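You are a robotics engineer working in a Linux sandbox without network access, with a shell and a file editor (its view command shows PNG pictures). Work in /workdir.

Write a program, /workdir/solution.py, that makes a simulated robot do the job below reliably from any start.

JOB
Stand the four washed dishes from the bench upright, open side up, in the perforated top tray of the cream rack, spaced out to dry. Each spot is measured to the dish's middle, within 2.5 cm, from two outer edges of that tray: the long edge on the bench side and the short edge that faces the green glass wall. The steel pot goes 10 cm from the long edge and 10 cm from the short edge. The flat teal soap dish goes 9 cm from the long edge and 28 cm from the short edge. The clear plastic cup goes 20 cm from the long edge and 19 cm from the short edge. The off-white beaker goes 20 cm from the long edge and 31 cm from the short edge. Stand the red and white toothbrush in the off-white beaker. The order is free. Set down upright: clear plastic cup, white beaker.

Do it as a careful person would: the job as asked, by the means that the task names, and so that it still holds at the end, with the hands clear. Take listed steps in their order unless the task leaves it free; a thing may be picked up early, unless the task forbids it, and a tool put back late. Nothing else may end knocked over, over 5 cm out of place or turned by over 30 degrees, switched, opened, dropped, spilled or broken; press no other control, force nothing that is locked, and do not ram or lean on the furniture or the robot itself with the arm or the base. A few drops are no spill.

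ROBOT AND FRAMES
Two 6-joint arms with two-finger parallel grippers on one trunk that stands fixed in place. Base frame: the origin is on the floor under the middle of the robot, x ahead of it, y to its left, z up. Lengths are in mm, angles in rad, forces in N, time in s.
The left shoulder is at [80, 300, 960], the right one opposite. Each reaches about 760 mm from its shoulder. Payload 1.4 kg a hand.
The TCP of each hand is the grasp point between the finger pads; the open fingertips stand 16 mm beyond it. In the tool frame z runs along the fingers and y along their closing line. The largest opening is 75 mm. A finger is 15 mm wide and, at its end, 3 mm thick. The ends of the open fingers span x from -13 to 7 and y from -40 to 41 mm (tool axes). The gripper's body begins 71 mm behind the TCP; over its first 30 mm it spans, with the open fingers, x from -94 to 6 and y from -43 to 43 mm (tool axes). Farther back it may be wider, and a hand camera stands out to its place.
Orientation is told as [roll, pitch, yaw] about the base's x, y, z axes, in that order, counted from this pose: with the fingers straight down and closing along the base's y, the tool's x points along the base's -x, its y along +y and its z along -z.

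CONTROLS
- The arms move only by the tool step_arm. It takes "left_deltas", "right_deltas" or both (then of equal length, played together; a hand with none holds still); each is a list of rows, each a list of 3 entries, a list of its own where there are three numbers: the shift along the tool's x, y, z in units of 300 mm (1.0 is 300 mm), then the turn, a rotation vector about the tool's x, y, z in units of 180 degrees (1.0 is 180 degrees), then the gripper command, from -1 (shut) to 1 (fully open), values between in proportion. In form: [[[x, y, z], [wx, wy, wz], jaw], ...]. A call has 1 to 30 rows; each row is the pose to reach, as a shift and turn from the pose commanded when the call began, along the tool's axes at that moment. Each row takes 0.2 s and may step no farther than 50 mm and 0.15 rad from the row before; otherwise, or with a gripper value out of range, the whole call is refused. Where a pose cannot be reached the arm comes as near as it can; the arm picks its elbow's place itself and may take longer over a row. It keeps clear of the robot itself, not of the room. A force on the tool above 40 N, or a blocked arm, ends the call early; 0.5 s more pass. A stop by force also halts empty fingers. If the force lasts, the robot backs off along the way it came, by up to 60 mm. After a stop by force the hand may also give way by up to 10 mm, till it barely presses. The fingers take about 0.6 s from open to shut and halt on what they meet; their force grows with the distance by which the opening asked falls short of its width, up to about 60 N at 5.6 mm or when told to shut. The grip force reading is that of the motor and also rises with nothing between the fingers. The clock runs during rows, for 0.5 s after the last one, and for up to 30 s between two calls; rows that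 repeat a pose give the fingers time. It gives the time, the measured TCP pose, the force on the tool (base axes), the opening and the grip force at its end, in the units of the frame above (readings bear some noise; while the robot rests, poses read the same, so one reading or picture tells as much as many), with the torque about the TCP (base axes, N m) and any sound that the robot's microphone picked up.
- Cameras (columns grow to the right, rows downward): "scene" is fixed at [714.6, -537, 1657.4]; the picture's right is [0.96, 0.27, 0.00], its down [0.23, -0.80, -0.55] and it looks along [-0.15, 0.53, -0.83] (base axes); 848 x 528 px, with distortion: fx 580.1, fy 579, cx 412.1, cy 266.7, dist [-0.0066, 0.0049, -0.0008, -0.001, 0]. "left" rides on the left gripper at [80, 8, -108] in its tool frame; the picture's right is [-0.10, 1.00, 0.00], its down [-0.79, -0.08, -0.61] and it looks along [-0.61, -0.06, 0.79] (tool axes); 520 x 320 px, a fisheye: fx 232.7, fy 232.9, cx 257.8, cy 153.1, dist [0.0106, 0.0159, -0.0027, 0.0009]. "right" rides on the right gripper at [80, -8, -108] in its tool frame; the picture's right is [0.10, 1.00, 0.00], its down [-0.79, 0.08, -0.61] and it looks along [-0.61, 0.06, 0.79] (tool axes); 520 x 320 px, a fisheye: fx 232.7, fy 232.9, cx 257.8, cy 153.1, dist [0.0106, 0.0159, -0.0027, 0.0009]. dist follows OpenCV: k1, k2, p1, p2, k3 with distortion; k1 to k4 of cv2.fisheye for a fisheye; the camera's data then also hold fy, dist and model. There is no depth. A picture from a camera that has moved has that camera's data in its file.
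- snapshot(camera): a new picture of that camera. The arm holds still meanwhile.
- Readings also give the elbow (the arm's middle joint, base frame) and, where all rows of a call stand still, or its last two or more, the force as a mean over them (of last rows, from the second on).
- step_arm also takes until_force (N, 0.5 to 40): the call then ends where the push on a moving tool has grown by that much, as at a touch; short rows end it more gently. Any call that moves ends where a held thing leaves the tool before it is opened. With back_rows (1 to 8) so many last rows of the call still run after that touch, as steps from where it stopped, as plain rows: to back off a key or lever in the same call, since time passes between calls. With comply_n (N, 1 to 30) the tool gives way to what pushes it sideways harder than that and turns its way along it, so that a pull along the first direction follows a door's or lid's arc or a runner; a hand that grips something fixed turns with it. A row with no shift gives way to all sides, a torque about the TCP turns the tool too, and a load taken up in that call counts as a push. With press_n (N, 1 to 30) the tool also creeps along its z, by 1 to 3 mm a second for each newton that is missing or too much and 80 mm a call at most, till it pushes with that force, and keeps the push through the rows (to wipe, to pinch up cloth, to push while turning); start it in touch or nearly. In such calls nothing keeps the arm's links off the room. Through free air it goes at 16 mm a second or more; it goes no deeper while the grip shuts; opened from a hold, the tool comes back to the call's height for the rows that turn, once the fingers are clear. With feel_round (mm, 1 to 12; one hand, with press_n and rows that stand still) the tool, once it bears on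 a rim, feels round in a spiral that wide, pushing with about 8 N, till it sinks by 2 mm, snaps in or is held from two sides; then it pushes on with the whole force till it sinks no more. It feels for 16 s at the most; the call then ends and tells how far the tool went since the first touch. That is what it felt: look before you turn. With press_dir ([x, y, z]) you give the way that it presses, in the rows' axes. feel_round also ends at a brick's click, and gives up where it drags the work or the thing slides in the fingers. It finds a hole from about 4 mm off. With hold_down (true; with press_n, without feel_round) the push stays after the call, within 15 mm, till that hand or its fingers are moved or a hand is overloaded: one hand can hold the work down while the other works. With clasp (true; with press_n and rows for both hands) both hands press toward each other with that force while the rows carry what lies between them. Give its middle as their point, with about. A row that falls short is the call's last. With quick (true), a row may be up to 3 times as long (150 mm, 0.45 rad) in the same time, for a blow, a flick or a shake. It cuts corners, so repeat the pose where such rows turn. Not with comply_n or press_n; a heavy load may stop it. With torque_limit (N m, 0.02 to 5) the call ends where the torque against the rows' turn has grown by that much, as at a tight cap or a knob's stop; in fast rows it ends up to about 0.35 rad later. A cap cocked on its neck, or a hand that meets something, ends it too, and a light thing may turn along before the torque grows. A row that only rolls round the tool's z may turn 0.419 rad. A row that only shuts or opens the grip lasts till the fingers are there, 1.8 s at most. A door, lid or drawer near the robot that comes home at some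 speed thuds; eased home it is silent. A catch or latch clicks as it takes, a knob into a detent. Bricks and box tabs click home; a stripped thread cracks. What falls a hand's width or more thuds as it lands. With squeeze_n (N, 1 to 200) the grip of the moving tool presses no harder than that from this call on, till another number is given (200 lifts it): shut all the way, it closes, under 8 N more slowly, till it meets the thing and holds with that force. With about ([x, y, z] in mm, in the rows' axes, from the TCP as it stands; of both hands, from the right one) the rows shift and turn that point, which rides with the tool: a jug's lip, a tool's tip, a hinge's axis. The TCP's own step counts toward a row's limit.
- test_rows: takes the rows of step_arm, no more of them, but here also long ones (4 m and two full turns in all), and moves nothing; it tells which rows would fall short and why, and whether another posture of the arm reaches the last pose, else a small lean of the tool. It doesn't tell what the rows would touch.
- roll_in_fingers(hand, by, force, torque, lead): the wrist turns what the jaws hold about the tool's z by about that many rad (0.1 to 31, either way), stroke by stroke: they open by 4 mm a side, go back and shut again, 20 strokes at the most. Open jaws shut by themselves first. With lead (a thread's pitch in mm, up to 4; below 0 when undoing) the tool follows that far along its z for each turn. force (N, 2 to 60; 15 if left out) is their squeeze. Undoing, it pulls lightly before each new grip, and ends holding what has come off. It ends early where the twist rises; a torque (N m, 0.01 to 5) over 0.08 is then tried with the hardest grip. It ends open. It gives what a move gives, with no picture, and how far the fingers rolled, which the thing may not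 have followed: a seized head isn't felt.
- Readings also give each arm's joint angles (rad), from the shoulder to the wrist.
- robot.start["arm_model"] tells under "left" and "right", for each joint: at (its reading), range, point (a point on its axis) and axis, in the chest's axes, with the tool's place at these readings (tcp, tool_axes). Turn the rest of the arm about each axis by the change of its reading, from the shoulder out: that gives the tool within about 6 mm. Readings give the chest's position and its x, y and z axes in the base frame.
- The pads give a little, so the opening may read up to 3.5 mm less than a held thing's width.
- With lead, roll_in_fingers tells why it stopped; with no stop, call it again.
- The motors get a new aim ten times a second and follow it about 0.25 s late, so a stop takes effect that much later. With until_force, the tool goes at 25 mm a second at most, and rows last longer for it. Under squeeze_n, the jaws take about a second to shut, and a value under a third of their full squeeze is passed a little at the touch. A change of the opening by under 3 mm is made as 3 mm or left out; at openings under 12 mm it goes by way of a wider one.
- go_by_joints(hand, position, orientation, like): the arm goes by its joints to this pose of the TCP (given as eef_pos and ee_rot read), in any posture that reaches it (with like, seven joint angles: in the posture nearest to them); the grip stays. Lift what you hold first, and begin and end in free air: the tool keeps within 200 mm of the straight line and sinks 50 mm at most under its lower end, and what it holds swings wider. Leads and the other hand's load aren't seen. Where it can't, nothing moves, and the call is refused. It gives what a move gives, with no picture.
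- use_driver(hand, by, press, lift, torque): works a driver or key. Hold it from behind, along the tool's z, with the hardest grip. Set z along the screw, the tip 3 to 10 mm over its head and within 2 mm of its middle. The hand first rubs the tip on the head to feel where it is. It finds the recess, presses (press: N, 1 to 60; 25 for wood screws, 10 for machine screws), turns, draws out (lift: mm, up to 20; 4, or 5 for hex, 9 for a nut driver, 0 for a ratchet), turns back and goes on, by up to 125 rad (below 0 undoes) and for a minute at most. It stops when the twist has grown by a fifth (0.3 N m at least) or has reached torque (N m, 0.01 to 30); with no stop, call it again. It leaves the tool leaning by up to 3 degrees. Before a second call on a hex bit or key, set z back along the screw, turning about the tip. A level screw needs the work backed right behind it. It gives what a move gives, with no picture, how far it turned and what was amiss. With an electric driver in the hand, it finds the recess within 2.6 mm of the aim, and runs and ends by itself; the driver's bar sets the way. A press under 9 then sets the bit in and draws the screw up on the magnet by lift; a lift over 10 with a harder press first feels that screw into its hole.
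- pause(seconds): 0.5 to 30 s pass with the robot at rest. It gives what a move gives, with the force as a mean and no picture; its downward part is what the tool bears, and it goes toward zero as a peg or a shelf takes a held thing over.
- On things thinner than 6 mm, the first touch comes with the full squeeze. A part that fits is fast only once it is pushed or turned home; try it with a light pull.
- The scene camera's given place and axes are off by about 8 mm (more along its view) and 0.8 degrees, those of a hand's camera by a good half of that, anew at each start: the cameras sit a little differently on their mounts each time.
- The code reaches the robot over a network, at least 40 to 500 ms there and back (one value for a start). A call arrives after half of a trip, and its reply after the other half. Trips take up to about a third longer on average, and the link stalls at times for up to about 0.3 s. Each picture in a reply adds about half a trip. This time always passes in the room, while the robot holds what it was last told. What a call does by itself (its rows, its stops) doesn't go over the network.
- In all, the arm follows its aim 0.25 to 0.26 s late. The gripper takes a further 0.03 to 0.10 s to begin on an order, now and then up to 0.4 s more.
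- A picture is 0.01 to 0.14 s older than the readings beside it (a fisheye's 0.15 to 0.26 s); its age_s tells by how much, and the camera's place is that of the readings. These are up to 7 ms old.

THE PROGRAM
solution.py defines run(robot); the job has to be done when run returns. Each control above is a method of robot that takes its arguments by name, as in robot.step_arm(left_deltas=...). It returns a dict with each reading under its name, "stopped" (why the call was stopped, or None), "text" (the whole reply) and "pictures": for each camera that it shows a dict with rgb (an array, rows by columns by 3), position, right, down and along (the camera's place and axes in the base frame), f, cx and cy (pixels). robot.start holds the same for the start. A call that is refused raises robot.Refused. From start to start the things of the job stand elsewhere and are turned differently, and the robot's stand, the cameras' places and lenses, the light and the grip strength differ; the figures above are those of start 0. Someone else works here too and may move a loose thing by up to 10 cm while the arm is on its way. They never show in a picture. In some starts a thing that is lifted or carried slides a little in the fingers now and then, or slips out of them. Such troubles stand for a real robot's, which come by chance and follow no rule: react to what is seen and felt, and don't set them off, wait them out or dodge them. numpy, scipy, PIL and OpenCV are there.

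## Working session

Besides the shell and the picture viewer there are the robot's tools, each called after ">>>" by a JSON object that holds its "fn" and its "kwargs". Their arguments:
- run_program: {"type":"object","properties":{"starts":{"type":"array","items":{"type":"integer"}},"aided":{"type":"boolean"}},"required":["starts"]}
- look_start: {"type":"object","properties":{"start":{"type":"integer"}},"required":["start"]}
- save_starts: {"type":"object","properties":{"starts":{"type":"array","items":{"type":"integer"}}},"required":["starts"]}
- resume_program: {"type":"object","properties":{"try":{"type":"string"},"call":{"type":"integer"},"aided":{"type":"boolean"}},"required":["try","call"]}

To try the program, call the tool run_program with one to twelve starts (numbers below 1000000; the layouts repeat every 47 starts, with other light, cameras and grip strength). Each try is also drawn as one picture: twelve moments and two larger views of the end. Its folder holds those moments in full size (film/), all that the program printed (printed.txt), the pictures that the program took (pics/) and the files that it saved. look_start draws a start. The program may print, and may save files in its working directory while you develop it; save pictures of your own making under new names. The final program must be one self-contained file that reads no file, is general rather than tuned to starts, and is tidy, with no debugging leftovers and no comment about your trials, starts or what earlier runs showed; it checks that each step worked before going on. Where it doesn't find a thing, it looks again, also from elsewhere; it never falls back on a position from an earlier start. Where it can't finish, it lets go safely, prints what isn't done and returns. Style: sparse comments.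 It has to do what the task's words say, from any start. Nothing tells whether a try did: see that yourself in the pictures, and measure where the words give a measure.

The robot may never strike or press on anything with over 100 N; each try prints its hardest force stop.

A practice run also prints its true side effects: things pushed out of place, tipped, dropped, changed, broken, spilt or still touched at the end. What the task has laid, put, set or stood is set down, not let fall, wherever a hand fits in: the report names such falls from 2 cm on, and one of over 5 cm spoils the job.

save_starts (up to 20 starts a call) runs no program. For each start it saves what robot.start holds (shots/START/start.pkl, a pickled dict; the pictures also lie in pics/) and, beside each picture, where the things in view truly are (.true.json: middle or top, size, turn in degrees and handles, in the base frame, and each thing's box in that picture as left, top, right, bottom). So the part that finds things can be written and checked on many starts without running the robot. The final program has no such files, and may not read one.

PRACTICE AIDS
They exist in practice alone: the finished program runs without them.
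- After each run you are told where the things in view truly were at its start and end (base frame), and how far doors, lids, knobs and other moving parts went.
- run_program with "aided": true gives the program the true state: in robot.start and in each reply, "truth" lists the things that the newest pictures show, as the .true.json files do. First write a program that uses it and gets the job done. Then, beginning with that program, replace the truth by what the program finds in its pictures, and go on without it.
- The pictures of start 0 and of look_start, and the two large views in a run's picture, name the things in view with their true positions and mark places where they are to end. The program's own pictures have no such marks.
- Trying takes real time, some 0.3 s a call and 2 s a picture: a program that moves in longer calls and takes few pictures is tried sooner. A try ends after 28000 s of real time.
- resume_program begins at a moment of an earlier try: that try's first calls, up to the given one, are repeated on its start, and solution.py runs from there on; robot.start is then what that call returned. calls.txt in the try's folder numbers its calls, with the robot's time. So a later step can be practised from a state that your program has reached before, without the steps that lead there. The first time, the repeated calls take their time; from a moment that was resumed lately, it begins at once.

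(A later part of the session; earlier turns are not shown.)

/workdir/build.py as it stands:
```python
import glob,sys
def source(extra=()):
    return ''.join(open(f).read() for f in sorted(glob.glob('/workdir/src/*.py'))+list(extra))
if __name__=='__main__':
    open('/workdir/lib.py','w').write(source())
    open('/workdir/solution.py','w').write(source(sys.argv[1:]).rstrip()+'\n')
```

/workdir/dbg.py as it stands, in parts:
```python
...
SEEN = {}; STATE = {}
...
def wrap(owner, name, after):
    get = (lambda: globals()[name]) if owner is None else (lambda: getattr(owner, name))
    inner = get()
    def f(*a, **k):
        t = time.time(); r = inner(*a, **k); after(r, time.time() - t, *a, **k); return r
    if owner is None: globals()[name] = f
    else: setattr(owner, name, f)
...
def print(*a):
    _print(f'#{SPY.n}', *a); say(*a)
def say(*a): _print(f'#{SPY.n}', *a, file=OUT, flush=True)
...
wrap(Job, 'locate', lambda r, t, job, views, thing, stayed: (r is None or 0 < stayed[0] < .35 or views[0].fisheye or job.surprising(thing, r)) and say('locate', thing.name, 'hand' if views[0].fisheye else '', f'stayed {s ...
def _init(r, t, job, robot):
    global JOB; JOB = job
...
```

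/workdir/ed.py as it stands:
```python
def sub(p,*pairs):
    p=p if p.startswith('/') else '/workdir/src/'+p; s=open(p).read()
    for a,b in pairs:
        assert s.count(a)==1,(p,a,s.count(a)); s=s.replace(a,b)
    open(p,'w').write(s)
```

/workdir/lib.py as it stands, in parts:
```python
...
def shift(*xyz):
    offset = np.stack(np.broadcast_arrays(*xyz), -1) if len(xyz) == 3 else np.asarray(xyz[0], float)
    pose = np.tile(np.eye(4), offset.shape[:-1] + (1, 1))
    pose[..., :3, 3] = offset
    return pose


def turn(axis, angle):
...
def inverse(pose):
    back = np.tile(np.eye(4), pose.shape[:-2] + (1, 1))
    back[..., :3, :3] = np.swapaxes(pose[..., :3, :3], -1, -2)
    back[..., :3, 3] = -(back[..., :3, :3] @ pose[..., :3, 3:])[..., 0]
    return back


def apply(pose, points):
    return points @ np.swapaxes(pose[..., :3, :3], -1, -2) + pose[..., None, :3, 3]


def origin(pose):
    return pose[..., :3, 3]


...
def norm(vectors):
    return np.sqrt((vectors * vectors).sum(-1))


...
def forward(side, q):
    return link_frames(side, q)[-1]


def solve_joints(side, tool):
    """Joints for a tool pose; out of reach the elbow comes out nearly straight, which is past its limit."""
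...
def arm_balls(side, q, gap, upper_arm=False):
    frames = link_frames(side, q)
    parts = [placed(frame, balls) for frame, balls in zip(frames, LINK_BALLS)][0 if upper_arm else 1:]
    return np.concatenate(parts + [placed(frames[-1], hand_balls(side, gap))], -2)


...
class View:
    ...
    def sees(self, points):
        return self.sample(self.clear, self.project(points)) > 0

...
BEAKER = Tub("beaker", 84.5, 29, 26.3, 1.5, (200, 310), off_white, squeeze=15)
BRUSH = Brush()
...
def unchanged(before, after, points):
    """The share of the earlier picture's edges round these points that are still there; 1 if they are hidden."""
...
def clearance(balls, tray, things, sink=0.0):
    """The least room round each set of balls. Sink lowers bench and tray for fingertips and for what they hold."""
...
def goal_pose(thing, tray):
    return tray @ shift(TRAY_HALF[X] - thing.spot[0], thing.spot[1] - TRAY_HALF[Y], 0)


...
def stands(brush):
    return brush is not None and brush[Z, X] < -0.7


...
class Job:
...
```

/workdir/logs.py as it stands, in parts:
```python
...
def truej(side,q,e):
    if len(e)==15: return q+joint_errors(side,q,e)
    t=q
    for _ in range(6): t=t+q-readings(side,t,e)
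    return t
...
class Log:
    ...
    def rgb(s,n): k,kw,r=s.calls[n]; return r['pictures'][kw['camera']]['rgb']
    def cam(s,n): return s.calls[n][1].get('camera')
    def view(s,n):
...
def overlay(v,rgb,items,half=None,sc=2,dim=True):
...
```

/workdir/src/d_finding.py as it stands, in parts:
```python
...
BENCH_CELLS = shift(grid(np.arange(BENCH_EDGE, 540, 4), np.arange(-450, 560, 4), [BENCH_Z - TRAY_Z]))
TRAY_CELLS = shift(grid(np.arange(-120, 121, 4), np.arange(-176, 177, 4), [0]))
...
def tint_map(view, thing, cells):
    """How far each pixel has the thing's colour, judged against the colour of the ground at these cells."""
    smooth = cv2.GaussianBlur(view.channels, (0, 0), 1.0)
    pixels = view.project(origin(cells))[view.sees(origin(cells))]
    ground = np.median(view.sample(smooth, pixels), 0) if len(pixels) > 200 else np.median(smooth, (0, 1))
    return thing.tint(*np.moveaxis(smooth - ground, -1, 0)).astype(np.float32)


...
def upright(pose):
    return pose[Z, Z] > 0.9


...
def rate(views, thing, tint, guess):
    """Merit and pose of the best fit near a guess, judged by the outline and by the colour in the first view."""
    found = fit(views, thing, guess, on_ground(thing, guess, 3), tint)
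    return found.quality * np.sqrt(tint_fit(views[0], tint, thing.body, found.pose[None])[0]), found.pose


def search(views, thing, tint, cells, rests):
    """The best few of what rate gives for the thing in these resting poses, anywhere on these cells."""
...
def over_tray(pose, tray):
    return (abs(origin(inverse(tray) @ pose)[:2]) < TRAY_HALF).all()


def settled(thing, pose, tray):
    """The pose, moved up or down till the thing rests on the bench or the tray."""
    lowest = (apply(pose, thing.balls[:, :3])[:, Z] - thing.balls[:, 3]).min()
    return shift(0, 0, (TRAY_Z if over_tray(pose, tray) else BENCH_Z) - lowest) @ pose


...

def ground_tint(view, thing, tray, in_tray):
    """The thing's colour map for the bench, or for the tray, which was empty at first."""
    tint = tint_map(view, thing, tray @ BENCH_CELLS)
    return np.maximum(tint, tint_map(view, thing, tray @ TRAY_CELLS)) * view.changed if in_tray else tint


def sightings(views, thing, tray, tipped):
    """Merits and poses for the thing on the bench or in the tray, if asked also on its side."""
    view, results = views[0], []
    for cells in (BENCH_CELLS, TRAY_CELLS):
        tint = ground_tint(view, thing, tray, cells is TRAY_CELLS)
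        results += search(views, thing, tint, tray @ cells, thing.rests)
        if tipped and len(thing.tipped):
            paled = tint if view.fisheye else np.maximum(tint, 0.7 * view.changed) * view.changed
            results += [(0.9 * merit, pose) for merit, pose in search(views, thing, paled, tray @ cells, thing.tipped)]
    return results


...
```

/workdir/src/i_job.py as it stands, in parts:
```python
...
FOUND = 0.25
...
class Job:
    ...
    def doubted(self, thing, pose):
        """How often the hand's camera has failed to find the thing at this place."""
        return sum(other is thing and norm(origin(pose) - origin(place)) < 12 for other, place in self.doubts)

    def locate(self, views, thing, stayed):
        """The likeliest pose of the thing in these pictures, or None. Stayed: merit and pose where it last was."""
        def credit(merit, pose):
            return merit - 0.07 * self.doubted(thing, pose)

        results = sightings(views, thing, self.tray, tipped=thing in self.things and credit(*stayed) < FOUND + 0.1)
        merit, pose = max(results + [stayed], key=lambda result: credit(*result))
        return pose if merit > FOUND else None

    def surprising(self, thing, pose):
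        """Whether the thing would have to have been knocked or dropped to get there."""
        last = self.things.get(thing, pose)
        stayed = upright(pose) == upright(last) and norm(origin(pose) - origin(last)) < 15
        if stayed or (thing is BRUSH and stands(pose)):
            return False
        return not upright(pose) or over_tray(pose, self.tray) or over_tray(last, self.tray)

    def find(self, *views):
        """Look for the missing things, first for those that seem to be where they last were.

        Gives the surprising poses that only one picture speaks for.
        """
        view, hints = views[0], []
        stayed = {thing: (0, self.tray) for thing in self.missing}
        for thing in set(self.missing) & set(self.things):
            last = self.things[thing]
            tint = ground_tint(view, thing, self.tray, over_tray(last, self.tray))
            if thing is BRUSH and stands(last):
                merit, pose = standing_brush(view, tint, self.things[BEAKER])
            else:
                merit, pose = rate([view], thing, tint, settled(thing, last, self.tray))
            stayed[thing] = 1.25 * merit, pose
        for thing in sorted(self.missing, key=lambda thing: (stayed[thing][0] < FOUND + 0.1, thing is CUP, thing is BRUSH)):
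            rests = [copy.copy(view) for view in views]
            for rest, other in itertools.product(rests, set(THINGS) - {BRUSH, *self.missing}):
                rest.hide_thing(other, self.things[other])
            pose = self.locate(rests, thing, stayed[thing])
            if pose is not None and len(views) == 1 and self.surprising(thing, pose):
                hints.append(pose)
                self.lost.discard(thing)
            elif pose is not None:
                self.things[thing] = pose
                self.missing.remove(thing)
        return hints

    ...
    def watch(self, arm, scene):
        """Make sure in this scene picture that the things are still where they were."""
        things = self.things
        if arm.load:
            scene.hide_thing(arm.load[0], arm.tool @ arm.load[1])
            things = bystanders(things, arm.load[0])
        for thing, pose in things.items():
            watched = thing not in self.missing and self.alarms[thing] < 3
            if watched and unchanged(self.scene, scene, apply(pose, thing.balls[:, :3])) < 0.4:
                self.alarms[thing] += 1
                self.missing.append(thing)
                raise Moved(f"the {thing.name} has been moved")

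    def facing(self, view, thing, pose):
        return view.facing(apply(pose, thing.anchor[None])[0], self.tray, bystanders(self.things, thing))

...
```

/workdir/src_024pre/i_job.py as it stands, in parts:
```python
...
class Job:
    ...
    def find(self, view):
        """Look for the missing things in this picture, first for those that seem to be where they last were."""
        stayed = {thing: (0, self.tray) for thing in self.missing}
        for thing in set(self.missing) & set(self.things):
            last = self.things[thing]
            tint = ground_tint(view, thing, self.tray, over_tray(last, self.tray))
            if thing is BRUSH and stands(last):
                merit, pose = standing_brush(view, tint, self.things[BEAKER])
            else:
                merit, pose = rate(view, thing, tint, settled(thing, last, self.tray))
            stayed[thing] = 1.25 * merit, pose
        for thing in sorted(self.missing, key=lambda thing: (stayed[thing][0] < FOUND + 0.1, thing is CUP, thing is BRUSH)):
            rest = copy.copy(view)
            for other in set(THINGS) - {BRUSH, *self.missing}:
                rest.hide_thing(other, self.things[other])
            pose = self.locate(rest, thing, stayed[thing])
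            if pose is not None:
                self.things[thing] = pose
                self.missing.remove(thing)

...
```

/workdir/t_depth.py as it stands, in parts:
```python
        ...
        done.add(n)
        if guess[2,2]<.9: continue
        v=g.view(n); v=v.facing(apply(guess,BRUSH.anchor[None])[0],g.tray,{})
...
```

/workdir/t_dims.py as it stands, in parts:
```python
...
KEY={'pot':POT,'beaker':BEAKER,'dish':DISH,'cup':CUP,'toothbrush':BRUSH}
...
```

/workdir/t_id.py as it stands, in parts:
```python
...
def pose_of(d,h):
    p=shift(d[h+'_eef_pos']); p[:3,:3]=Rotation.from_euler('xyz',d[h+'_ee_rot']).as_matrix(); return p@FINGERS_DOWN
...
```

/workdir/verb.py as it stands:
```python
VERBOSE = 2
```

```bash
cd /workdir && sed -i "s/        if guess\[2,2\]<.9: continue/        if guess[2,2]<.9 or g.reads[n][g.cam(n)+'_finger_gap']<3: continue/" t_depth.py; python3 t_depth.py '026_*' '023_*' 2>&1 | cut -c1-150
```

```text
2360 136 along -39 q 0.15 shift [ 9.   0.7 39.3] down [-1.  -2.8 -5.6] zfit 8.0 err [  8.9 -25.2  35.2] pitch 5.5 
2360 150 along -39 q 0.15 shift [16.3  0.5 34.4] down [-1.  -2.8 -5.6] zfit 145.2 err [ 18.3 -30.4  34.2] pitch 5.5 
2360 153 along -35 q 0.15 shift [18.7  1.4 34.4] down [-1.  -2.8 -5.6] zfit 31.5 err [ 12.6 -32.1  42.6] pitch 5.5 
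2360 156 along -37 q 0.15 shift [19.7  1.6 38.2] down [-1.  -2.8 -5.6] zfit 66.0 err [  8.5 -32.   50.4] pitch 5.5 
2411 139 along -40 q 0.85 shift [-3.9  0.4 -4.2] down [-0.4  0.4 -2.6] zfit 1.8 err [10.9  2.1 -4.2] pitch -2.7 
2459 143 along -40 q 0.81 shift [-3.6  2.  -4.2] down [ 1.9 -0.8 -2.5] zfit 1.4 err [11.3  1.  -4.8] pitch -2.6 
2507 137 along -40 q 0.69 shift [ 2.7  3.2 -2.3] down [-0.2 -1.2 -2.3] zfit 1.4 err [-1.3 -3.  -6.2] pitch 2.3 
2557 163 along -55 q 0.84 shift [ 3.2 -2.1 -3.3] down [-1.  -0.5 -2.6] zfit 0.8 err [ 7.1  3.  -4.7] pitch -1.1 
2605 146 along -40 q 0.82 shift [ 1.6 -1.1 -2.2] down [-0.9 -1.2 -3.3] zfit 1.4 err [ 6.8  6.7 -4.7] pitch -2.0 
2654 149 along -54 q 0.64 shift [17.7  2.5 -2.1] down [-2.6 -0.9 -2.4] zfit 6.5 err [ 7.8 -0.5  3.3] pitch 3.8 SLIP
2654 172 along -39 q 0.81 shift [16.6 -0.1 -5.7] down [-0.5 -1.  -2.3] zfit 7.3 err [10.6  2.5  0.4] pitch 3.8 
2654 188 along -34 q 0.71 shift [22.9 -2.6  4.6] down [-0.5 -1.  -2.3] zfit 164.4 err [ -5.7  12.3 -26.3] pitch 3.8 
2654 191 along -34 q 0.62 shift [21.4 -3.2  0.7] down [-0.5 -1.  -2.3] zfit 41.3 err [ -6.7  13.4 -25.3] pitch 3.8 
2654 195 along -35 q 0.76 shift [22.5 -2.8  5.7] down [-0.5 -1.  -2.3] zfit 67.5 err [ -7.5  16.3 -22. ] pitch 3.8 
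2654 257 along -74 q 0.65 shift [3.3 0.4 5.2] down [-3.   1.1 -3.3] zfit 9.5 err [ -0.4 -10.3   6.3] pitch 3.8 
2705 142 along -75 q 0.70 shift [ 6.4 -2.9 -5. ] down [ 0.7  0.2 -3.1] zfit 1.8 err [ 14.    7.5 -17.4] pitch -3.1 
2753 151 along -40 q 0.85 shift [-5.3  2.4 -1.6] down [ 0.4 -0.6 -3.3] zfit 2.9 err [ 2.9  1.2 -0.9] pitch -1.2 
2802 150 along -55 q 0.76 shift [ 1.3  3.  -0.7] down [ 2.8 -0.8 -3.9] zfit 0.2 err [ 8.5 11.5 -4. ] pitch -2.1 
2459 149 along -45 q 0.77 shift [ 9.5  1.2 -2.9] down [ 1.1 -1.7 -0.5] zfit -1.5 err [ 9.   1.2 -4.8] pitch -2.5 
3040 208 along -75 q 0.64 shift [ 0.7  0.5 -0.7] down [-1.3 -1.  -1.2] zfit -0.7 err [ -7.8   6.7 -15.9] pitch 1.8 
3090 149 along -44 q 0.84 shift [ 6.4  1.3 -2.8] down [-1.  -0.9 -0.8] zfit -0.1 err [ 6.   0.9 -3. ] pitch -0.5 
3139 147 along -45 q 0.81 shift [ 5.8  1.3 -3.1] down [-0.7  0.  -0.3] zfit -1.3 err [ 4.7  1.4 -3. ] pitch 2.4 
3187 145 along -45 q 0.86 shift [-1.9  0.3 -2.1] down [1.1 1.2 0. ] zfit -0.1 err [-0.1  5.4 -0.2] pitch 3.5 
3235 146 along -45 q 0.81 shift [10.6  1.4 -4. ] down [ 1.6  0.7 -1.3] zfit -0.6 err [11.2  0.8 -4.3] pitch -2.6 
3283 144 along -45 q 0.86 shift [ 6.2 -0.8 -1.5] down [ 0.1  0.2 -0.5] zfit 0.9 err [ 4.7  1.8 -0.6] pitch 3.8 
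3331 143 along -45 q 0.82 shift [ 7.8  1.1 -1.9] down [-0.6 -0.6 -1.1] zfit 0.2 err [ 3.1  0.5 -1.8] pitch -0.5 
3380 146 along -45 q 0.84 shift [ 3.6  0.1 -2.4] down [ 3.1 -1.6  0.3] zfit -0.0 err [ 6.1 -0.3 -0.9] pitch 2.4 
3428 146 along -45 q 0.85 shift [13.6 -0.2 -3.3] down [-1.1  0.6  4.5] zfit 4.9 err [ 9.6 -6.6  9.4] pitch 7.1 SLIP
3428 168 along -33 q 0.53 shift [2.9 0.9 3.3] down [-1.5 -0.9  2.4] zfit 2.5 err [-0.3 -3.1 14.4] pitch 7.1 SLIP
3428 215 along -20 q 0.90 shift [ 7.3 -0.4  3.1] down [ 0.3 -0.9  0.2] zfit 5.3 err [ 5.6 -3.4  7.8] pitch 7.1 
```

```bash
cd /workdir && cat resume.py res_cfg.py; grep -n "^1[12][0-9]" runs/026_start3428/calls.txt | head -14 | cut -c1-120; python3 - <<'EOF'
from logs import *
g=Log('026_start3428')
for n,h in ((143,'left'),(165,'left'),(189,'right'),(209,'left')):
    i=int(h=='right'); side=1-2*i
    q=truej(side,solve_joints(side,pose_of(g.reads[n],h)),g.L['errors'][i]); T=forward(side,q)
    B=arm_balls(side,q,34)
    c=clearance(B[:,None],g.tray,{},sink=30)
    k=np.argsort(c)[:3]
    print(n,np.degrees(q).round(0),origin(T).round(1),c[k].round(1),apply(inverse(T),B[k,:3]).round(0).tolist())
EOF
```

```text
# ================= RESUME (dev only): RES = (run, call) comes from res_cfg.py
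def _resumed_init(job, robot):
    L = pickle.load(open(f'/workdir/runs/{RES[0]}/log.pkl', 'rb'))
    now = robot.start; robot.start = L['start']; _plain_init(job, robot)
    log = [e for e in L['log'] if e[0] <= RES[1]]
    job.tray = L['tray']; names = {v: k for k, v in KEYS.items()}
    job.things = {names[k]: p for k, p in L['state'][max(n for n in L['state'] if n <= RES[1])].items()}; job.missing = []
    first = None
    for n, k, kw, r in log:
        if k == 'snapshot' and kw['camera'] == 'scene' and first is None and n > 20:
            first = True; job.scene = View(L['start']['pictures']['scene']).at(L['scene'])
            job.first_scene = job.without_arms(View(r['pictures']['scene']).at(L['scene'])); job.scene = job.first_scene
        if k == 'step_arm':
            for arm, e in zip(job.arms, L['errors']):
                arm.errors = e
                if arm.name + '_deltas' in kw:
                    a, b, jaw = kw[arm.name + '_deltas'][-1]; arm.reading = r; arm.opening = (jaw + 1) * OPEN / 2
                    arm.command = solve_joints(arm.side, arm.read_pose() if r['stopped'] else forward(arm.side, arm.command) @ twist(np.r_[np.array(a) * 300, np.array(b) * np.pi]))
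                    arm.stay(); arm.sag = arm.command - arm.read_aim
    job.calibrate = lambda: None
_plain_init = Job.__init__
Job.__init__ = _resumed_init

def _drop_work(job):
    if globals().get('DROP') is not None:
        arm = min(job.arms, key=lambda a: a.opening); axis, angle, move = DROP
        t = arm.tool; arm.glide(shift(move) @ shift(origin(t)) @ turn(axis, np.radians(angle)) @ shift(-origin(t)) @ t, 12); arm.grip(OPEN)
        arm.glide(shift(0, 0, 50) @ backed_off(arm.tool, 40))
    _plain_work(job)
_plain_work = Job.work
Job.work = _drop_work

RES = ('014_start1052', 79)
ROUNDS = 2
DROP = (X, 50, [0, -30, 10])
110:110 214.2 s snapshot
111:111 216.0 s step_arm
112:112 218.0 s step_arm
113:113 219.0 s step_arm
114:114 220.2 s step_arm
115:115 221.2 s step_arm
116:116 222.2 s step_arm
117:117 224.0 s step_arm
118:118 225.4 s step_arm
119:119 226.9 s step_arm
120:120 231.9 s step_arm
121:121 232.2 s snapshot
122:122 238.8 s step_arm
123:123 241.0 s step_arm
143 [-32.  74.  28.  43.  20. -26.] [615.8   0.1 826.5] [27.6 32.4 34.5] [[84.0, 8.0, -121.0], [64.0, 5.0, -122.0], [48.0, 5.0, -122.0]]
165 [-32.  65.  45.  40.  18. -27.] [582.1   7.4 822.4] [22.9 24.  27. ] [[-6.0, -33.0, -48.0], [-6.0, 33.0, -48.0], [-3.0, -29.0, -37.0]]
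189 [27. 63. 48. 40. -8. 14.] [587.2 -46.2 817.4] [25.1 28.8 30. ] [[-6.0, 33.0, -48.0], [-8.0, 32.0, -74.0], [-3.0, 29.0, -37.0]]
209 [-34.  67.  42.  37.  15. -21.] [588.  -16.5 822.8] [23.1 26.7 28.2] [[-6.0, -33.0, -48.0], [-8.0, -32.0, -74.0], [-3.0, -29.0, -37.0]]
```

```bash
cd /workdir && python3 - <<'EOF'
from ed import sub
sub('i_job.py',('''            watched = thing not in self.missing and self.alarms[thing] < 3
            if watched and unchanged(self.scene, scene, apply(pose, thing.balls[:, :3])) < 0.4:
''','''            needed = 0.4 - 0.1 * self.alarms[thing]
            if thing not in self.missing and unchanged(self.scene, scene, apply(pose, thing.balls[:, :3])) < needed:
'''))
EOF
printf "\nRES = ('026_start3428', 120)\nROUNDS = 2\nDROP = None\n" > res_cfg.py; python3 build.py verb.py dbg.py res_cfg.py resume.py
```

```text
(no output)
```

>>> {"fn": "resume_program", "kwargs": {"try": "026_start3428", "call": 120, "aided": true}}

```text
start 3428: the program ran to its end; ended at 309 s after 28 calls; force stops 0; side effects: none; picture: runs/027_start3428/film.png
truly, at the start (base frame, mm): steel pot middle [678.0, -210.0, 826.0], turned -90.0 degrees; top rack tray top [390.0, 0.0, 820.0], turned -90.0 degrees; soap dish middle [585.0, 118.0, 808.0], turned -90.0 degrees; clear dosing cup middle [647.0, -60.0, 835.0], turned -90.0 degrees; white beaker middle [705.0, 108.0, 843.0], turned -102.0 degrees; old toothbrush middle [665.0, 3.0, 805.0], turned -90.0 degrees; yellow bench drawer middle [754.0, -297.0, 669.0], slid to 0.0 (shut 0.0, open 330.0); green bench drawer middle [754.0, 250.0, 669.0], slid to 0.0 (shut 0.0, open 330.0)
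truly, at the end (base frame, mm): steel pot middle [678.0, -210.0, 826.0], turned -90.0 degrees; top rack tray top [390.0, 0.0, 820.0], turned -90.0 degrees; soap dish middle [432.0, 90.0, 828.0], turned -31.0 degrees; clear dosing cup middle [324.0, 0.0, 855.0], turned -49.0 degrees; white beaker middle [329.0, 117.0, 863.0], turned -159.0 degrees; old toothbrush middle [665.0, 3.0, 805.0], turned -90.0 degrees
truly, parts that move: yellow bench drawer slides from 0 (shut) to 330 (open) mm: 0 at the start, 0 to 0 on the way, 0 at the end; green bench drawer slides from 0 (shut) to 330 (open) mm: 0 at the start, 0 to 0 on the way, 0 at the end; frosted sliding door slides from 0 (shut) to 650 (open) mm: 650 at the start, 650 to 650 on the way, 650 at the end
#8 the beaker is not where it seemed to be
#20 the beaker is not where it seemed to be
#28 Not in place: beaker, toothbrush, steel pot
#28 time 99 cpu 34
```

```bash
cd /workdir && grep -v "send" runs/027_start3428/dbg.txt | cut -c1-420
```

```text
#1 locate beaker  stayed 0.00 ([-63.0, 117.0, 0.0], 'upright', np.True_, 'surprise', np.True_)
#3 locate beaker hand stayed 0.01 ([-61.0, -52.0, 26.0], 'upright', np.False_, 'surprise', True)
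#4 SURVEY [('dish', [41.0, 91.0, 0.0], 'err [-1.4  0.6  0.5] tilt 0/0'), ('beaker', [-61.0, -52.0, 26.0], 'err [ -42.2 -172.1  -15.4] tilt 0/88'), ('pot', [287.0, -210.0, -20.0], 'err [-0.6 -0.4 -0.2] tilt 0/0'), ('toothbrush', [274.0, -0.0, -20.0], 'err [-1.4 -0.1  0. ] tilt 90/90'), ('cup', [-66.0, 0.0, 0.0], 'err [-0.3  0.4  0.2] tilt 0/0')]
#4 PLAN beaker ('right', 'firm False open 75.0 place 14.9 tilt 41 askew 0', [-1.0, 1.0, 54.0])
#8 fit 1 beaker q 0.14 seen 23 ev -0.2 moved [-4.6 -0.  -3.   1.6  0.  -0.1] err [ -39.2 -170.6  -10.8] tilt 0/88
#8 fit 1 beaker q 0.16 seen 23 ev 0.4 moved [-0.1 -2.   1.4 -2.   0.   0.1] err [ -40.8 -172.6  -35.4] tilt 0/88
#8 the beaker is not where it seemed to be
#9 grip 75.0 gap 75.0 F 0.0 miss [-1.4 -0.   1.2]
#13 locate beaker  stayed 0.06 ([-63.0, 118.0, 0.0], 'upright', np.True_, 'surprise', np.True_)
#15 locate beaker hand stayed 0.49 ([-61.0, -49.0, 26.0], 'upright', np.False_, 'surprise', False)
#16 SURVEY [('dish', [41.0, 91.0, 0.0], 'err [-1.4  0.6  0.5] tilt 0/0'), ('beaker', [-61.0, -49.0, 26.0], 'err [ -41.6 -170.2  -15.6] tilt 0/88'), ('pot', [287.0, -210.0, -20.0], 'err [-0.5 -0.3 -0.2] tilt 0/0'), ('toothbrush', [274.0, -0.0, -20.0], 'err [-1.4 -0.   0. ] tilt 90/90'), ('cup', [-66.0, 0.0, 0.0], 'err [-0.3  0.3  0.2] tilt 0/0')]
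#16 PLAN beaker ('right', 'firm False open 75.0 place 14.9 tilt 41 askew 0', [-1.0, 1.0, 54.0])
#20 fit 1 beaker q 0.14 seen 23 ev -0.1 moved [-4.  -2.8  1.7 -0.2  0.   0. ] err [ -43.4 -167.8  -11.5] tilt 0/88
#20 fit 1 beaker q 0.17 seen 25 ev 0.4 moved [-2.3  6.2 -0.2  3.2  0.  -0.1] err [ -42.3 -166.4  -33.3] tilt 0/88
#20 the beaker is not where it seemed to be
#21 grip 75.0 gap 75.0 F 0.1 miss [-0.1 -1.6 -1.5]
#25 locate beaker  stayed 0.07 ([-63.0, 117.0, 0.0], 'upright', np.True_, 'surprise', np.True_)
#27 locate beaker hand stayed 0.48 ([-61.0, -48.0, 26.0], 'upright', np.False_, 'surprise', False)
#28 SURVEY [('dish', [41.0, 91.0, 0.0], 'err [-1.4  0.6  0.5] tilt 0/0'), ('beaker', [-61.0, -48.0, 26.0], 'err [ -41.6 -169.6  -15.6] tilt 0/88'), ('pot', [288.0, -210.0, -20.0], 'err [-0.4 -0.4 -0.2] tilt 0/0'), ('toothbrush', [274.0, -0.0, -20.0], 'err [-1.4 -0.   0. ] tilt 90/90'), ('cup', [-66.0, 0.0, 0.0], 'err [-0.2  0.5  0.2] tilt 0/0')]
#28 Not in place: beaker, toothbrush, steel pot
#28 time 99 cpu 34
```

```bash
cd /workdir && cat > t_g.py <<'EOF'
from logs import *
g=Log('027_start3428'); st=g.L['state']; p=st[7]['beaker']; true=g.tray@shift(-63,117,0)
ims=[overlay(g.view(3),g.rgb(3),[(BEAKER,p),(BEAKER,true)],(260,160),1.5), overlay(g.view(1),g.rgb(1),[(BEAKER,p),(BEAKER,true)],(130,80),3)]
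cv2.imwrite('v/a.png',np.hstack(ims))
EOF
python3 t_g.py
```

```text
(no output)
```

View /workdir/v/a.png

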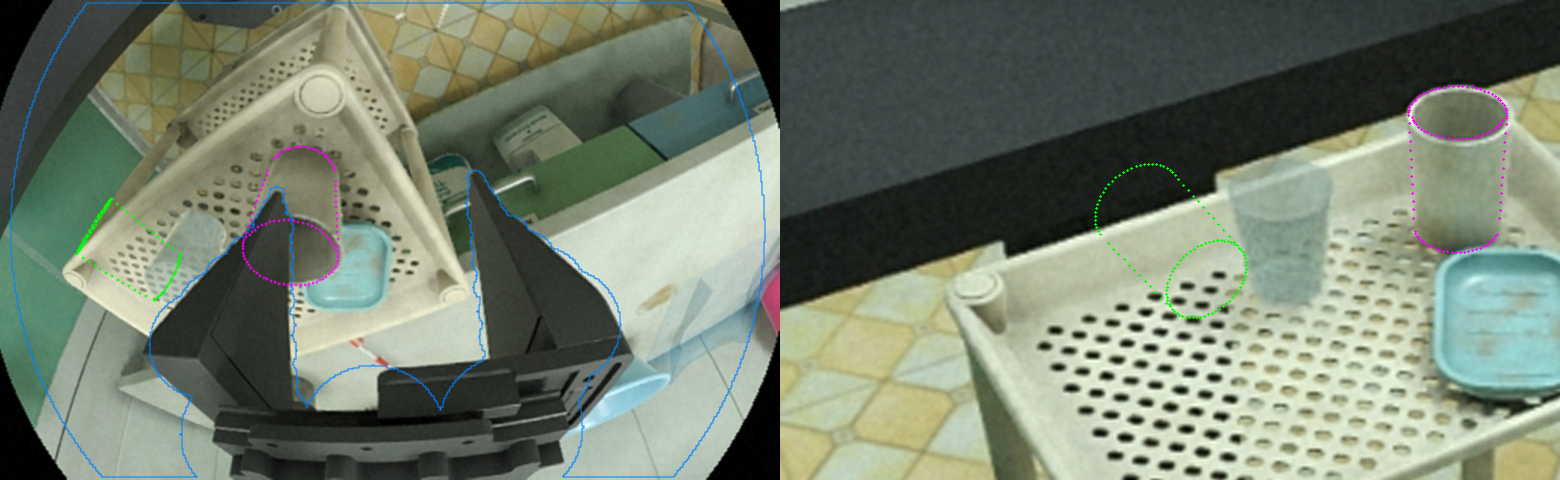

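```bash
cd /workdir && cp src_024pre/d_finding.py src/d_finding.py && python3 - <<'EOF'
from ed import sub
sub('d_finding.py',
('''def ground_tint(view, thing, tray, in_tray):
    """The thing's colour map for the bench, or for the tray, which was empty at first."""
    tint = tint_map(view, thing, tray @ BENCH_CELLS)
    return np.maximum(tint, tint_map(view, thing, tray @ TRAY_CELLS)) * view.changed if in_tray else tint
''','''def ground_tint(view, thing, tray, in_tray, tipped=False):
    """The thing's colour map. In the tray or on its side it has changed the picture; on its side it looks paler."""
    tint = tint_map(view, thing, tray @ BENCH_CELLS)
    if in_tray:
        tint = np.maximum(tint, tint_map(view, thing, tray @ TRAY_CELLS)) * view.changed
    return np.maximum(tint, 0.7 * view.changed) * view.changed if tipped and not view.fisheye else tint
'''),
('''        tint = ground_tint(view, thing, tray, cells is TRAY_CELLS)
        results += search(view, thing, tint, tray @ cells, thing.rests)
        if tipped and len(thing.tipped):
            paled = tint if view.fisheye else np.maximum(tint, 0.7 * view.changed) * view.changed
            results += [(0.9 * merit, pose) for merit, pose in search(view, thing, paled, tray @ cells, thing.tipped)]
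    return results
''','''        results += search(view, thing, ground_tint(view, thing, tray, cells is TRAY_CELLS), tray @ cells, thing.rests)
        if tipped and len(thing.tipped):
            tint = ground_tint(view, thing, tray, cells is TRAY_CELLS, tipped)
            results += [(0.9 * merit, pose) for merit, pose in search(view, thing, tint, tray @ cells, thing.tipped)]
    return results


def agreed_merit(views, thing, pose, tray):
    """A merit that is high only if every picture that shows the place speaks for the pose."""
    merits, shares = [], []
    for view in views:
        view = view.facing(apply(pose, thing.anchor[None])[0], tray, {})
        merits.append(rate(view, thing, ground_tint(view, thing, tray, over_tray(pose, tray), not upright(pose)), pose)[0])
        shares.append(view.sees(apply(pose, thing.body)).mean() ** 2 + 0.01)
    return np.exp(np.average(np.log(np.array(merits) + 0.01), weights=shares))
'''))
sub('i_job.py',
('''        results = sightings(views, thing, self.tray, tipped=thing in self.things and credit(*stayed) < FOUND + 0.1)
        merit, pose = max(results + [stayed], key=lambda result: credit(*result))
''','''        tipped = thing in self.things and credit(*stayed) < FOUND + 0.1
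        results = [stayed] + [result for view in views for result in sightings(view, thing, self.tray, tipped)]
        for i, (merit, pose) in enumerate(results):
            if len(views) > 1 and merit > FOUND and self.surprising(thing, pose):
                results[i] = agreed_merit(views, thing, pose, self.tray), pose
        merit, pose = max(results, key=lambda result: credit(*result))
'''),
("        if stayed or (thing is BRUSH and stands(pose)):","        if (stayed and not self.doubted(thing, pose)) or (thing is BRUSH and stands(pose)):"),
("rate([view], thing, tint, settled(","rate(view, thing, tint, settled("))
sub('/workdir/dbg.py',("def _init(r","wrap(None, 'agreed_merit', lambda r, t, views, thing, pose, tray: say('agreed', thing.name, round(r, 2), origin(inverse(tray) @ pose).round().tolist(), upright(pose)))\ndef _init(r"))
EOF
python3 build.py verb.py dbg.py res_cfg.py resume.py
```

```text
(no output)
```

>>> {"fn": "resume_program", "kwargs": {"try": "026_start3428", "call": 120, "aided": true}}

```text
start 3428: the program ran to its end; ended at 357 s after 69 calls; force stops 0; side effects: none; picture: runs/028_start3428/film.png
truly, at the start (base frame, mm): steel pot middle [678.0, -210.0, 826.0], turned -90.0 degrees; top rack tray top [390.0, 0.0, 820.0], turned -90.0 degrees; soap dish middle [585.0, 118.0, 808.0], turned -90.0 degrees; clear dosing cup middle [647.0, -60.0, 835.0], turned -90.0 degrees; white beaker middle [705.0, 108.0, 843.0], turned -102.0 degrees; old toothbrush middle [665.0, 3.0, 805.0], turned -90.0 degrees; yellow bench drawer middle [754.0, -297.0, 669.0], slid to 0.0 (shut 0.0, open 330.0); green bench drawer middle [754.0, 250.0, 669.0], slid to 0.0 (shut 0.0, open 330.0)
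truly, at the end (base frame, mm): steel pot middle [426.0, -88.0, 846.0], turned -59.0 degrees; top rack tray top [390.0, 0.0, 820.0], turned -90.0 degrees; soap dish middle [432.0, 90.0, 828.0], turned -31.0 degrees; clear dosing cup middle [324.0, 0.0, 855.0], turned -49.0 degrees; white beaker middle [330.0, 114.0, 863.0], turned -159.0 degrees; old toothbrush middle [306.0, 108.0, 902.0], turned -3.0 degrees
truly, parts that move: yellow bench drawer slides from 0 (shut) to 330 (open) mm: 0 at the start, 0 to 0 on the way, 0 at the end; green bench drawer slides from 0 (shut) to 330 (open) mm: 0 at the start, 0 to 0 on the way, 0 at the end; frosted sliding door slides from 0 (shut) to 650 (open) mm: 650 at the start, 650 to 650 on the way, 650 at the end
#69 Everything is in place.
#69 time 180 cpu 31
```

```bash
cd /workdir && grep -v "SURVEY" runs/028_start3428/dbg.txt | cut -c1-170
```

```text
#1 locate beaker  stayed 0.00 ([-63.0, 117.0, 0.0], 'upright', np.True_, 'surprise', np.True_)
#2    send 10 miss [-0.5  0.3 -3.6] F [1.1, -2.2, 2.0] gap 75.0
#3 agreed beaker 0.14 [-143.0, -86.0, 26.0] False
#3 agreed beaker 0.16 [-61.0, -40.0, 26.0] False
#3 agreed beaker 0.11 [-146.0, -52.0, 26.0] False
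#3 agreed beaker 0.19 [203.0, 195.0, 6.0] False
#3 agreed beaker 0.39 [-63.0, 117.0, 0.0] True
#3 locate beaker hand stayed 0.01 ([-63.0, 117.0, 0.0], 'upright', np.True_, 'surprise', np.True_)
#4    send 10 miss [-2.5  0.6 -0.1] F [-0.2, -0.8, -2.2] gap 75.0
#4 PLAN toothbrush ('left', 'firm True open 34 place 3.4 tilt 40 askew 0', [-45.0, 0.0, 17.0])
#5    send 14 miss [-1.3 -0.3 -0.7] F [-8.4, 2.2, -1.8] gap 36.1
#6    send 7 miss [ 0.3 -1.8  0.4] F [2.4, -0.8, 1.0] gap 33.0
#8 fit 2 toothbrush q 0.49 seen 21 ev 7.9 moved [ 0.3 -2.6  3.6  0.   0.   0.4] err [-1.1 -2.6  3.6] tilt 90/90
#9    send 3 miss [ 0.6 -1.1 -0.4] F [-10.6, 8.3, 0.1] gap 33.0
#11 fit 2 toothbrush q 0.60 seen 14 ev 7.4 moved [-0.2  0.3  0.9  0.   0.  -0.5] err [-1.3 -2.3  4.4] tilt 90/90
#12    send 2 miss [-0.3  0.3 -0.9] F [-9.4, 6.2, 0.3] gap 33.0
#13    send 2 miss [-0.1 -0.2 -0.7] F [-3.2, 1.9, 1.4] gap 33.0
#14    send 3 miss [ 0.  -0.6  4.2] F [8.0, -4.6, 5.1] gap 32.8
#15    send 1 miss [ 0.1 -0.   0.1] F [-7.9, 5.0, 1.1] gap 33.0
#15 down [ 0.1 -0.6  4.3]
#16    send 1 miss [ 1.6 -0.9  0.6] F [-3.3, 3.1, 0.4] gap 6.2
#16 grip 0 gap 6.2 F 34.4 miss [ 1.6 -0.9  0.6]
#17    send 11 miss [-1.1  1.3 -5.1] F [-2.6, 0.9, -2.6] gap 6.2
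#19 fit 2 toothbrush q 0.77 seen 31 ev 20.5 moved [ 5.3 -0.2  0.2  0.7  0.1 -0.3] err [ 4.1 -6.7 11.3] tilt 89/90
#19 fit 2 toothbrush q 0.77 seen 31 ev 20.4 moved [ 7.5 -0.4 -0.1 -2.4 -0.7 -0.2] err [ 6.4 -6.7 10.9] tilt 89/89
#20    send 20 miss [1.4 0.2 0.4] F [4.6, -1.5, 1.0] gap 6.2
#21    send 8 miss [-1.8  0.5 -0.3] F [2.9, -0.5, 0.4] gap 6.2
#23 fit 2 toothbrush q 0.82 seen 35 ev 24.6 moved [ 1.4  0.3 -0.5 -1.1 -0.4  0.3] err [ 1.4  0.2 -2.4] tilt 6/7
#23 fit 2 toothbrush q 0.82 seen 35 ev 24.7 moved [ 1.7  0.4 -0.  -2.1 -0.8  0.5] err [ 1.2  0.6 -2.7] tilt 6/7
#24    send 1 miss [-1.6  0.3 -0.3] F [-3.9, -1.5, -3.0] gap 6.2
#25    send 8 miss [-1.7  0.3 -0.4] F [-1.3, -0.9, 3.0] gap 6.2
#26    send 5 miss [-0.1  0.7 -0.4] F [-1.2, -0.2, 1.9] gap 6.2
#27    send 2 miss [ 0.4  0.3 -0.6] F [-1.2, -0.2, 1.6] gap 6.2
#28    send 1 miss [-0.3  0.3  1.5] F [1.1, 0.3, 2.1] gap 6.2
#29    send 1 miss [-0.5 -0.9  4.4] F [-1.2, 0.8, 3.7] gap 6.2
#30    send 1 miss [0.1 0.8 0.5] F [-0.2, -1.0, 0.9] gap 6.2
#30 down [-0.4 -0.1 -2.1]
#31    send 4 miss [-1.   0.1 -0.5] F [-1.2, -1.4, 0.7] gap 34.2
#31 grip 34 gap 34.2 F 0.1 miss [-1.   0.1 -0.5]
#32    send 3 miss [-0.8 -0.4 -0. ] F [3.6, -1.4, -1.7] gap 34.2
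#33    send 6 miss [ 1.2 -1.2  3. ] F [-3.9, -3.1, -3.0] gap 34.2
#34    send 13 miss [-0.6  2.7 -0.2] F [0.8, -2.8, -1.5] gap 34.2
#35 PLAN steel pot ('right', 'firm True open 48.56 place 0.0 tilt 30 askew 0', [-62.0, 24.0, 41.0])
#36    send 11 miss [-2.4 -0.2  7. ] F [-9.6, 0.8, -2.8] gap 47.9
#37    send 5 miss [ 2.9 -0.4  2. ] F [-13.0, -2.1, -2.5] gap 47.9
#39 unchanged 0.67 [287.0, -210.0, 6.0]
#39 fit 1 steel pot q 0.45 seen 24 ev 7.8 moved [ 4.8  2.9 -3.2  0.   0.   0. ] err [ 4.2  2.6 -3.4] tilt 0/0
#40    send 3 miss [ 2.2  0.8 -0.7] F [-9.8, -1.4, -1.3] gap 47.9
#42 unchanged 0.58 [292.0, -207.0, 3.0]
#42 fit 1 steel pot q 0.44 seen 22 ev 6.9 moved [ 0.3  2.8 -1.4  0.   0.   0. ] err [ 4.5  5.4 -4.9] tilt 0/0
#43    send 2 miss [1.8 1.6 0.1] F [-5.2, -1.8, 0.7] gap 47.9
#44    send 1 miss [ 1.7  0.4 -1.8] F [9.8, 1.8, 1.2] gap 47.9
#45    send 1 miss [-1.8 -0.3 -7.7] F [6.1, 0.4, -0.9] gap 47.9
#46    send 2 miss [-0.3 -0.4 -1.9] F [10.6, 1.5, -0.1] gap 47.9
#47    send 5 miss [2.5 0.2 1.5] F [-11.3, -1.9, -0.9] gap 47.9
#48    send 1 miss [3.7 0.5 3.4] F [-4.8, -1.0, 0.4] gap 4.5
#48 grip 0 gap 4.5 F 52.3 miss [3.7 0.5 3.4]
#49    send 7 miss [ -9.2  -0.3 -18.2] F [2.2, 0.3, -2.2] gap 4.5
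#50    send 4 miss [-4.3 -2.2 -9.1] F [6.8, 0.1, -3.3] gap 4.5
#51    send 2 miss [ 0.1  0.1 10.2] F [-5.3, -1.1, -1.6] gap 4.5
#52    send 2 miss [-0.3 -1.  -8.3] F [1.6, 0.2, -2.0] gap 4.5
#54 fit 2 steel pot q 0.42 seen 42 ev 11.9 moved [-4.5 -6.1  0.4  1.5  1.5 -4.9] err [ 3.9 -1.4  5.4] tilt 3/2
#54 fit 2 steel pot q 0.42 seen 42 ev 11.9 moved [-4.7 -6.3  1.   1.3  2.1 -4.9] err [ 3.9 -1.5  6. ] tilt 3/3
#55    send 12 miss [4.8 0.4 2.7] F [7.7, 2.1, -0.9] gap 4.2
#56    send 5 miss [0.4 1.1 1.5] F [4.9, 1.2, -1.5] gap 4.2
#58 fit 2 steel pot q 0.46 seen 44 ev 14.3 moved [ 2.6 13.2 -2.2  6.7 -1.8  3.4] err [-1.7  0.9 -3.2] tilt 6/7
#58 fit 2 steel pot q 0.47 seen 44 ev 14.6 moved [ 2.4 13.3 -2.1  6.8 -1.5 -2. ] err [-1.9  0.8 -3.1] tilt 6/7
#59    send 4 miss [0.2 1.2 1. ] F [-3.4, -2.7, -3.3] gap 4.2
#60    send 6 miss [0.8 1.2 1.1] F [0.3, 0.1, -1.0] gap 4.2
#61    send 2 miss [0.  0.9 1.1] F [1.0, 0.5, 0.2] gap 4.2
#62    send 1 miss [2.  1.7 2.7] F [0.3, 0.1, -0.8] gap 4.2
#63    send 1 miss [1.9 2.2 6. ] F [1.0, -0.2, 3.8] gap 4.2
#64    send 1 miss [ 0.2 -0.2  0.3] F [0.6, 0.8, -1.0] gap 4.2
#64 down [ 2.1  2.  -0.7]
#65    send 4 miss [5.9 2.6 1.9] F [-1.2, -1.0, -1.0] gap 48.2
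#65 grip 48.56 gap 48.2 F 0.0 miss [5.9 2.6 1.9]
#66    send 3 miss [5.6 4.4 8.2] F [0.7, 1.1, -3.1] gap 48.2
#67    send 3 miss [2.8 1.9 7. ] F [-1.3, 0.3, -2.6] gap 48.2
#68    send 18 miss [-0.6 -0.3  5.2] F [-1.4, 2.6, -4.0] gap 48.2
#69 unchanged 0.54 [0.0, -0.0, 0.0]
#69 Everything is in place.
#69 time 180 cpu 31
```

```bash
cd /workdir; cat > t_track.py <<'EOF'
from logs import *
import sys
np.set_printoptions(precision=0,suppress=True,linewidth=200)
k=sys.argv[1]
for run in sorted(sum((glob.glob('runs/'+p) for p in sys.argv[2:]),[])):
    g=Log(run[5:]); tr=g.truths[1]['tray']; T=shift(tr['top'])@turn(Z,np.radians(tr['yaw']+90)); goal=origin(goal_pose(KEY[k],T)); out=[]; last=None
    for n in sorted(g.calls):
        if g.cam(n) and k in g.truths[n]:
            c=np.array(g.truths[n][k]['centre'])-goal-[0,0,KEY[k].height/2]
            if norm(c[:2])<40 and (last is None or norm(c-last)>1.2): out.append(f'#{n}{c}'); last=c
    print(run[14:],*out)
EOF
python3 t_track.py beaker '025_*' '026_*'; python3 t_track.py cup '025_*' '026_*'; python3 t_track.py dish '025_*' '026_*';  python3 t_track.py pot '025_*' '026_*'
```

```text
2360 #120[ 3. -2. 47.] #132[2. 1. 1.] #169[1. 4. 1.]
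2654 #112[ 4. -4. 50.] #125[ 7. -3.  1.]
2459 #121[ 3. -1. 43.] #132[ 6. -4.  1.] #168[7. 1. 1.]
3040 #148[ 3. -1. 48.] #161[ 7. -2.  1.] #227[ 9. -7.  1.]
3090 #111[ 1.  1. 47.] #123[ 5. -1.  1.]
3139 #115[ 1. -2. 43.] #128[ 2. -3.  1.] #169[ 2. -1.  1.]
3187 #117[ 4.  3. 48.] #129[4. 0. 1.] #163[3. 5. 1.]
3235 #115[ 2.  1. 46.] #127[ 7. -3.  1.] #163[11. -3.  1.]
3283 #117[ 3. -2. 47.] #128[ 9. -1.  1.] #161[14. -4.  1.]
3331 #112[ 3.  1. 50.] #124[ 7. -4.  1.] #161[7. 0. 1.]
3380 #117[ 0.  1. 50.] #129[ 2. -2.  1.] #163[ 9. -3.  1.]
3428 #109[ 1.  3. 47.] #121[ 6. -3.  1.] #233[11. -4.  1.]
2360 #89[-1. -6. 49.] #101[ 0. -3. -0.]
2654 #82[ 1.  3. 46.] #95[ 1. -2. -0.]
2459 #92[ 1.  0. 48.] #104[ 1.  3. -0.]
3040 #118[ 1.  4. 46.] #131[ 3. -1. -0.]
3090 #82[-1. -2. 48.] #93[ 2.  1. -0.]
3139 #83[-2. -7. 45.] #97[ 4.  0. -0.]
3187 #86[ 1. -4. 45.] #99[ 3.  0. -0.]
3235 #84[ 2. -1. 44.] #97[ 4.  5. -0.]
3283 #85[ 3. -2. 48.] #100[ 8. -2. -0.]
3331 #82[ 1. -1. 48.] #95[ 4. -1. -0.]
3380 #79[ 4. -2. 45.] #91[ 5.  0. -0.]
3428 #81[ 5. -3. 46.] #92[ 1.  0. -0.]
2360 #60[  2. -16.  44.] #72[ 5. -2. -0.]
2654 #52[-6. -2. 46.] #64[ 5. -2. -0.]
2459 #55[ 5. -4. 44.] #67[ 4. -5. -0.]
3040 #56[ 5.  2. 50.] #71[ 5. -1. -0.]
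3090 #52[ 1.  1. 50.] #63[ 2. -2. -0.]
3139 #53[ 5. -4. 44.] #64[ 4.  0. -0.]
3187 #57[ 3.  0. 46.] #69[ 5. -1. -0.]
3235 #57[ 5.  2. 42.] #68[ 4. -3. -0.]
3283 #55[ 2. -1. 46.] #68[ 3. -2. -0.]
3331 #53[ 3.  7. 48.] #64[ 1. -2. -0.]
3380 #52[ 2.  8. 46.] #63[ 5.  0. -0.]
3428 #54[-3.  0. 48.] #65[-1.  0. -0.]
2360 #186[ 2. -2. 56.] #200[2. 2. 0.]
2654 #180[-1. -4. 53.] #192[2. 2. 0.]
2459 #186[ 0. -2. 51.] #197[ 4. -1.  0.]
3040 #247[ 0. -3. 49.] #259[4. 3. 0.]
3090 #184[ 0. -1. 50.] #196[2. 0. 0.]
3139 #197[-2. -4. 48.] #211[ 2. -5.  0.]
3187 #180[ 0. -1. 52.] #196[ 2. -2.  0.]
3235 #183[ 0. -1. 49.] #196[3. 1. 0.]
3283 #180[ 1. -2. 53.] #193[1. 0. 0.]
3331 #181[ 2.  0. 52.] #193[6. 1. 0.]
3380 #180[ 0. -5. 47.] #192[4. 2. 0.]
3428 #252[ 0.  6. 51.] #264[3. 1. 0.]
```

```bash
cd /workdir && cat > trace.py <<'EOF'

_sd = Job.set_down
def _traced(job, plan, end, over):
    global TRACE
    TRACE = plan.thing is BRUSH
    try: _sd(job, plan, end, over)
    finally: TRACE = False
Job.set_down = _traced
TRACE = False
def _trace(r, t, arm, *a, **k):
    if TRACE:
        SPY.snapshot(camera='scene'); SPY.snapshot(camera=arm.name); say('TRUE', [(k, SEEN[k]['centre'], SEEN[k]['tilt']) for k in ('beaker', 'toothbrush')], origin(arm.tool).round())
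wrap(Arm, 'send', _trace)
EOF
printf "\nRES = ('026_start3380', 129)\nROUNDS = 1\nDROP = None\n" > res_cfg.py; python3 build.py verb.py dbg.py res_cfg.py resume.py trace.py
```

```text
(no output)
```

>>> {"fn": "resume_program", "kwargs": {"try": "026_start3380", "call": 129, "aided": true}}

```text
start 3380: the program ran to its end; ended at 274 s after 64 calls; force stops 0; side effects: none; picture: runs/029_start3380/film.png
truly, at the start (base frame, mm): steel pot middle [678.0, -160.0, 826.0], turned -90.0 degrees; top rack tray top [390.0, 50.0, 820.0], turned -90.0 degrees; soap dish middle [736.0, 209.0, 808.0], turned -90.0 degrees; clear dosing cup middle [647.0, -10.0, 835.0], turned -90.0 degrees; white beaker middle [616.0, 134.0, 843.0], turned -153.0 degrees; old toothbrush middle [665.0, 53.0, 805.0], turned -90.0 degrees; green bench drawer middle [754.0, 300.0, 669.0], slid to 0.0 (shut 0.0, open 330.0); yellow bench drawer middle [754.0, -247.0, 669.0], slid to 0.0 (shut 0.0, open 330.0)
truly, at the end (base frame, mm): steel pot middle [678.0, -160.0, 826.0], turned -90.0 degrees; top rack tray top [390.0, 50.0, 820.0], turned -90.0 degrees; soap dish middle [438.0, 140.0, 828.0], turned -100.0 degrees; clear dosing cup middle [328.0, 50.0, 855.0], turned -60.0 degrees; white beaker middle [332.0, 167.0, 863.0], turned 158.0 degrees; old toothbrush middle [347.0, 183.0, 904.0], turned 138.0 degrees; frosted sliding door middle [61.0, -677.0, 1021.0], slid to 650.0 (shut 0.0, open 650.0)
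truly, parts that move: green bench drawer slides from 0 (shut) to 330 (open) mm: 0 at the start, 0 to 0 on the way, 0 at the end; yellow bench drawer slides from 0 (shut) to 330 (open) mm: 0 at the start, 0 to 0 on the way, 0 at the end; frosted sliding door slides from 0 (shut) to 650 (open) mm: 650 at the start, 650 to 650 on the way, 650 at the end
#64 Not in place: steel pot
#64 time 101 cpu 13
```

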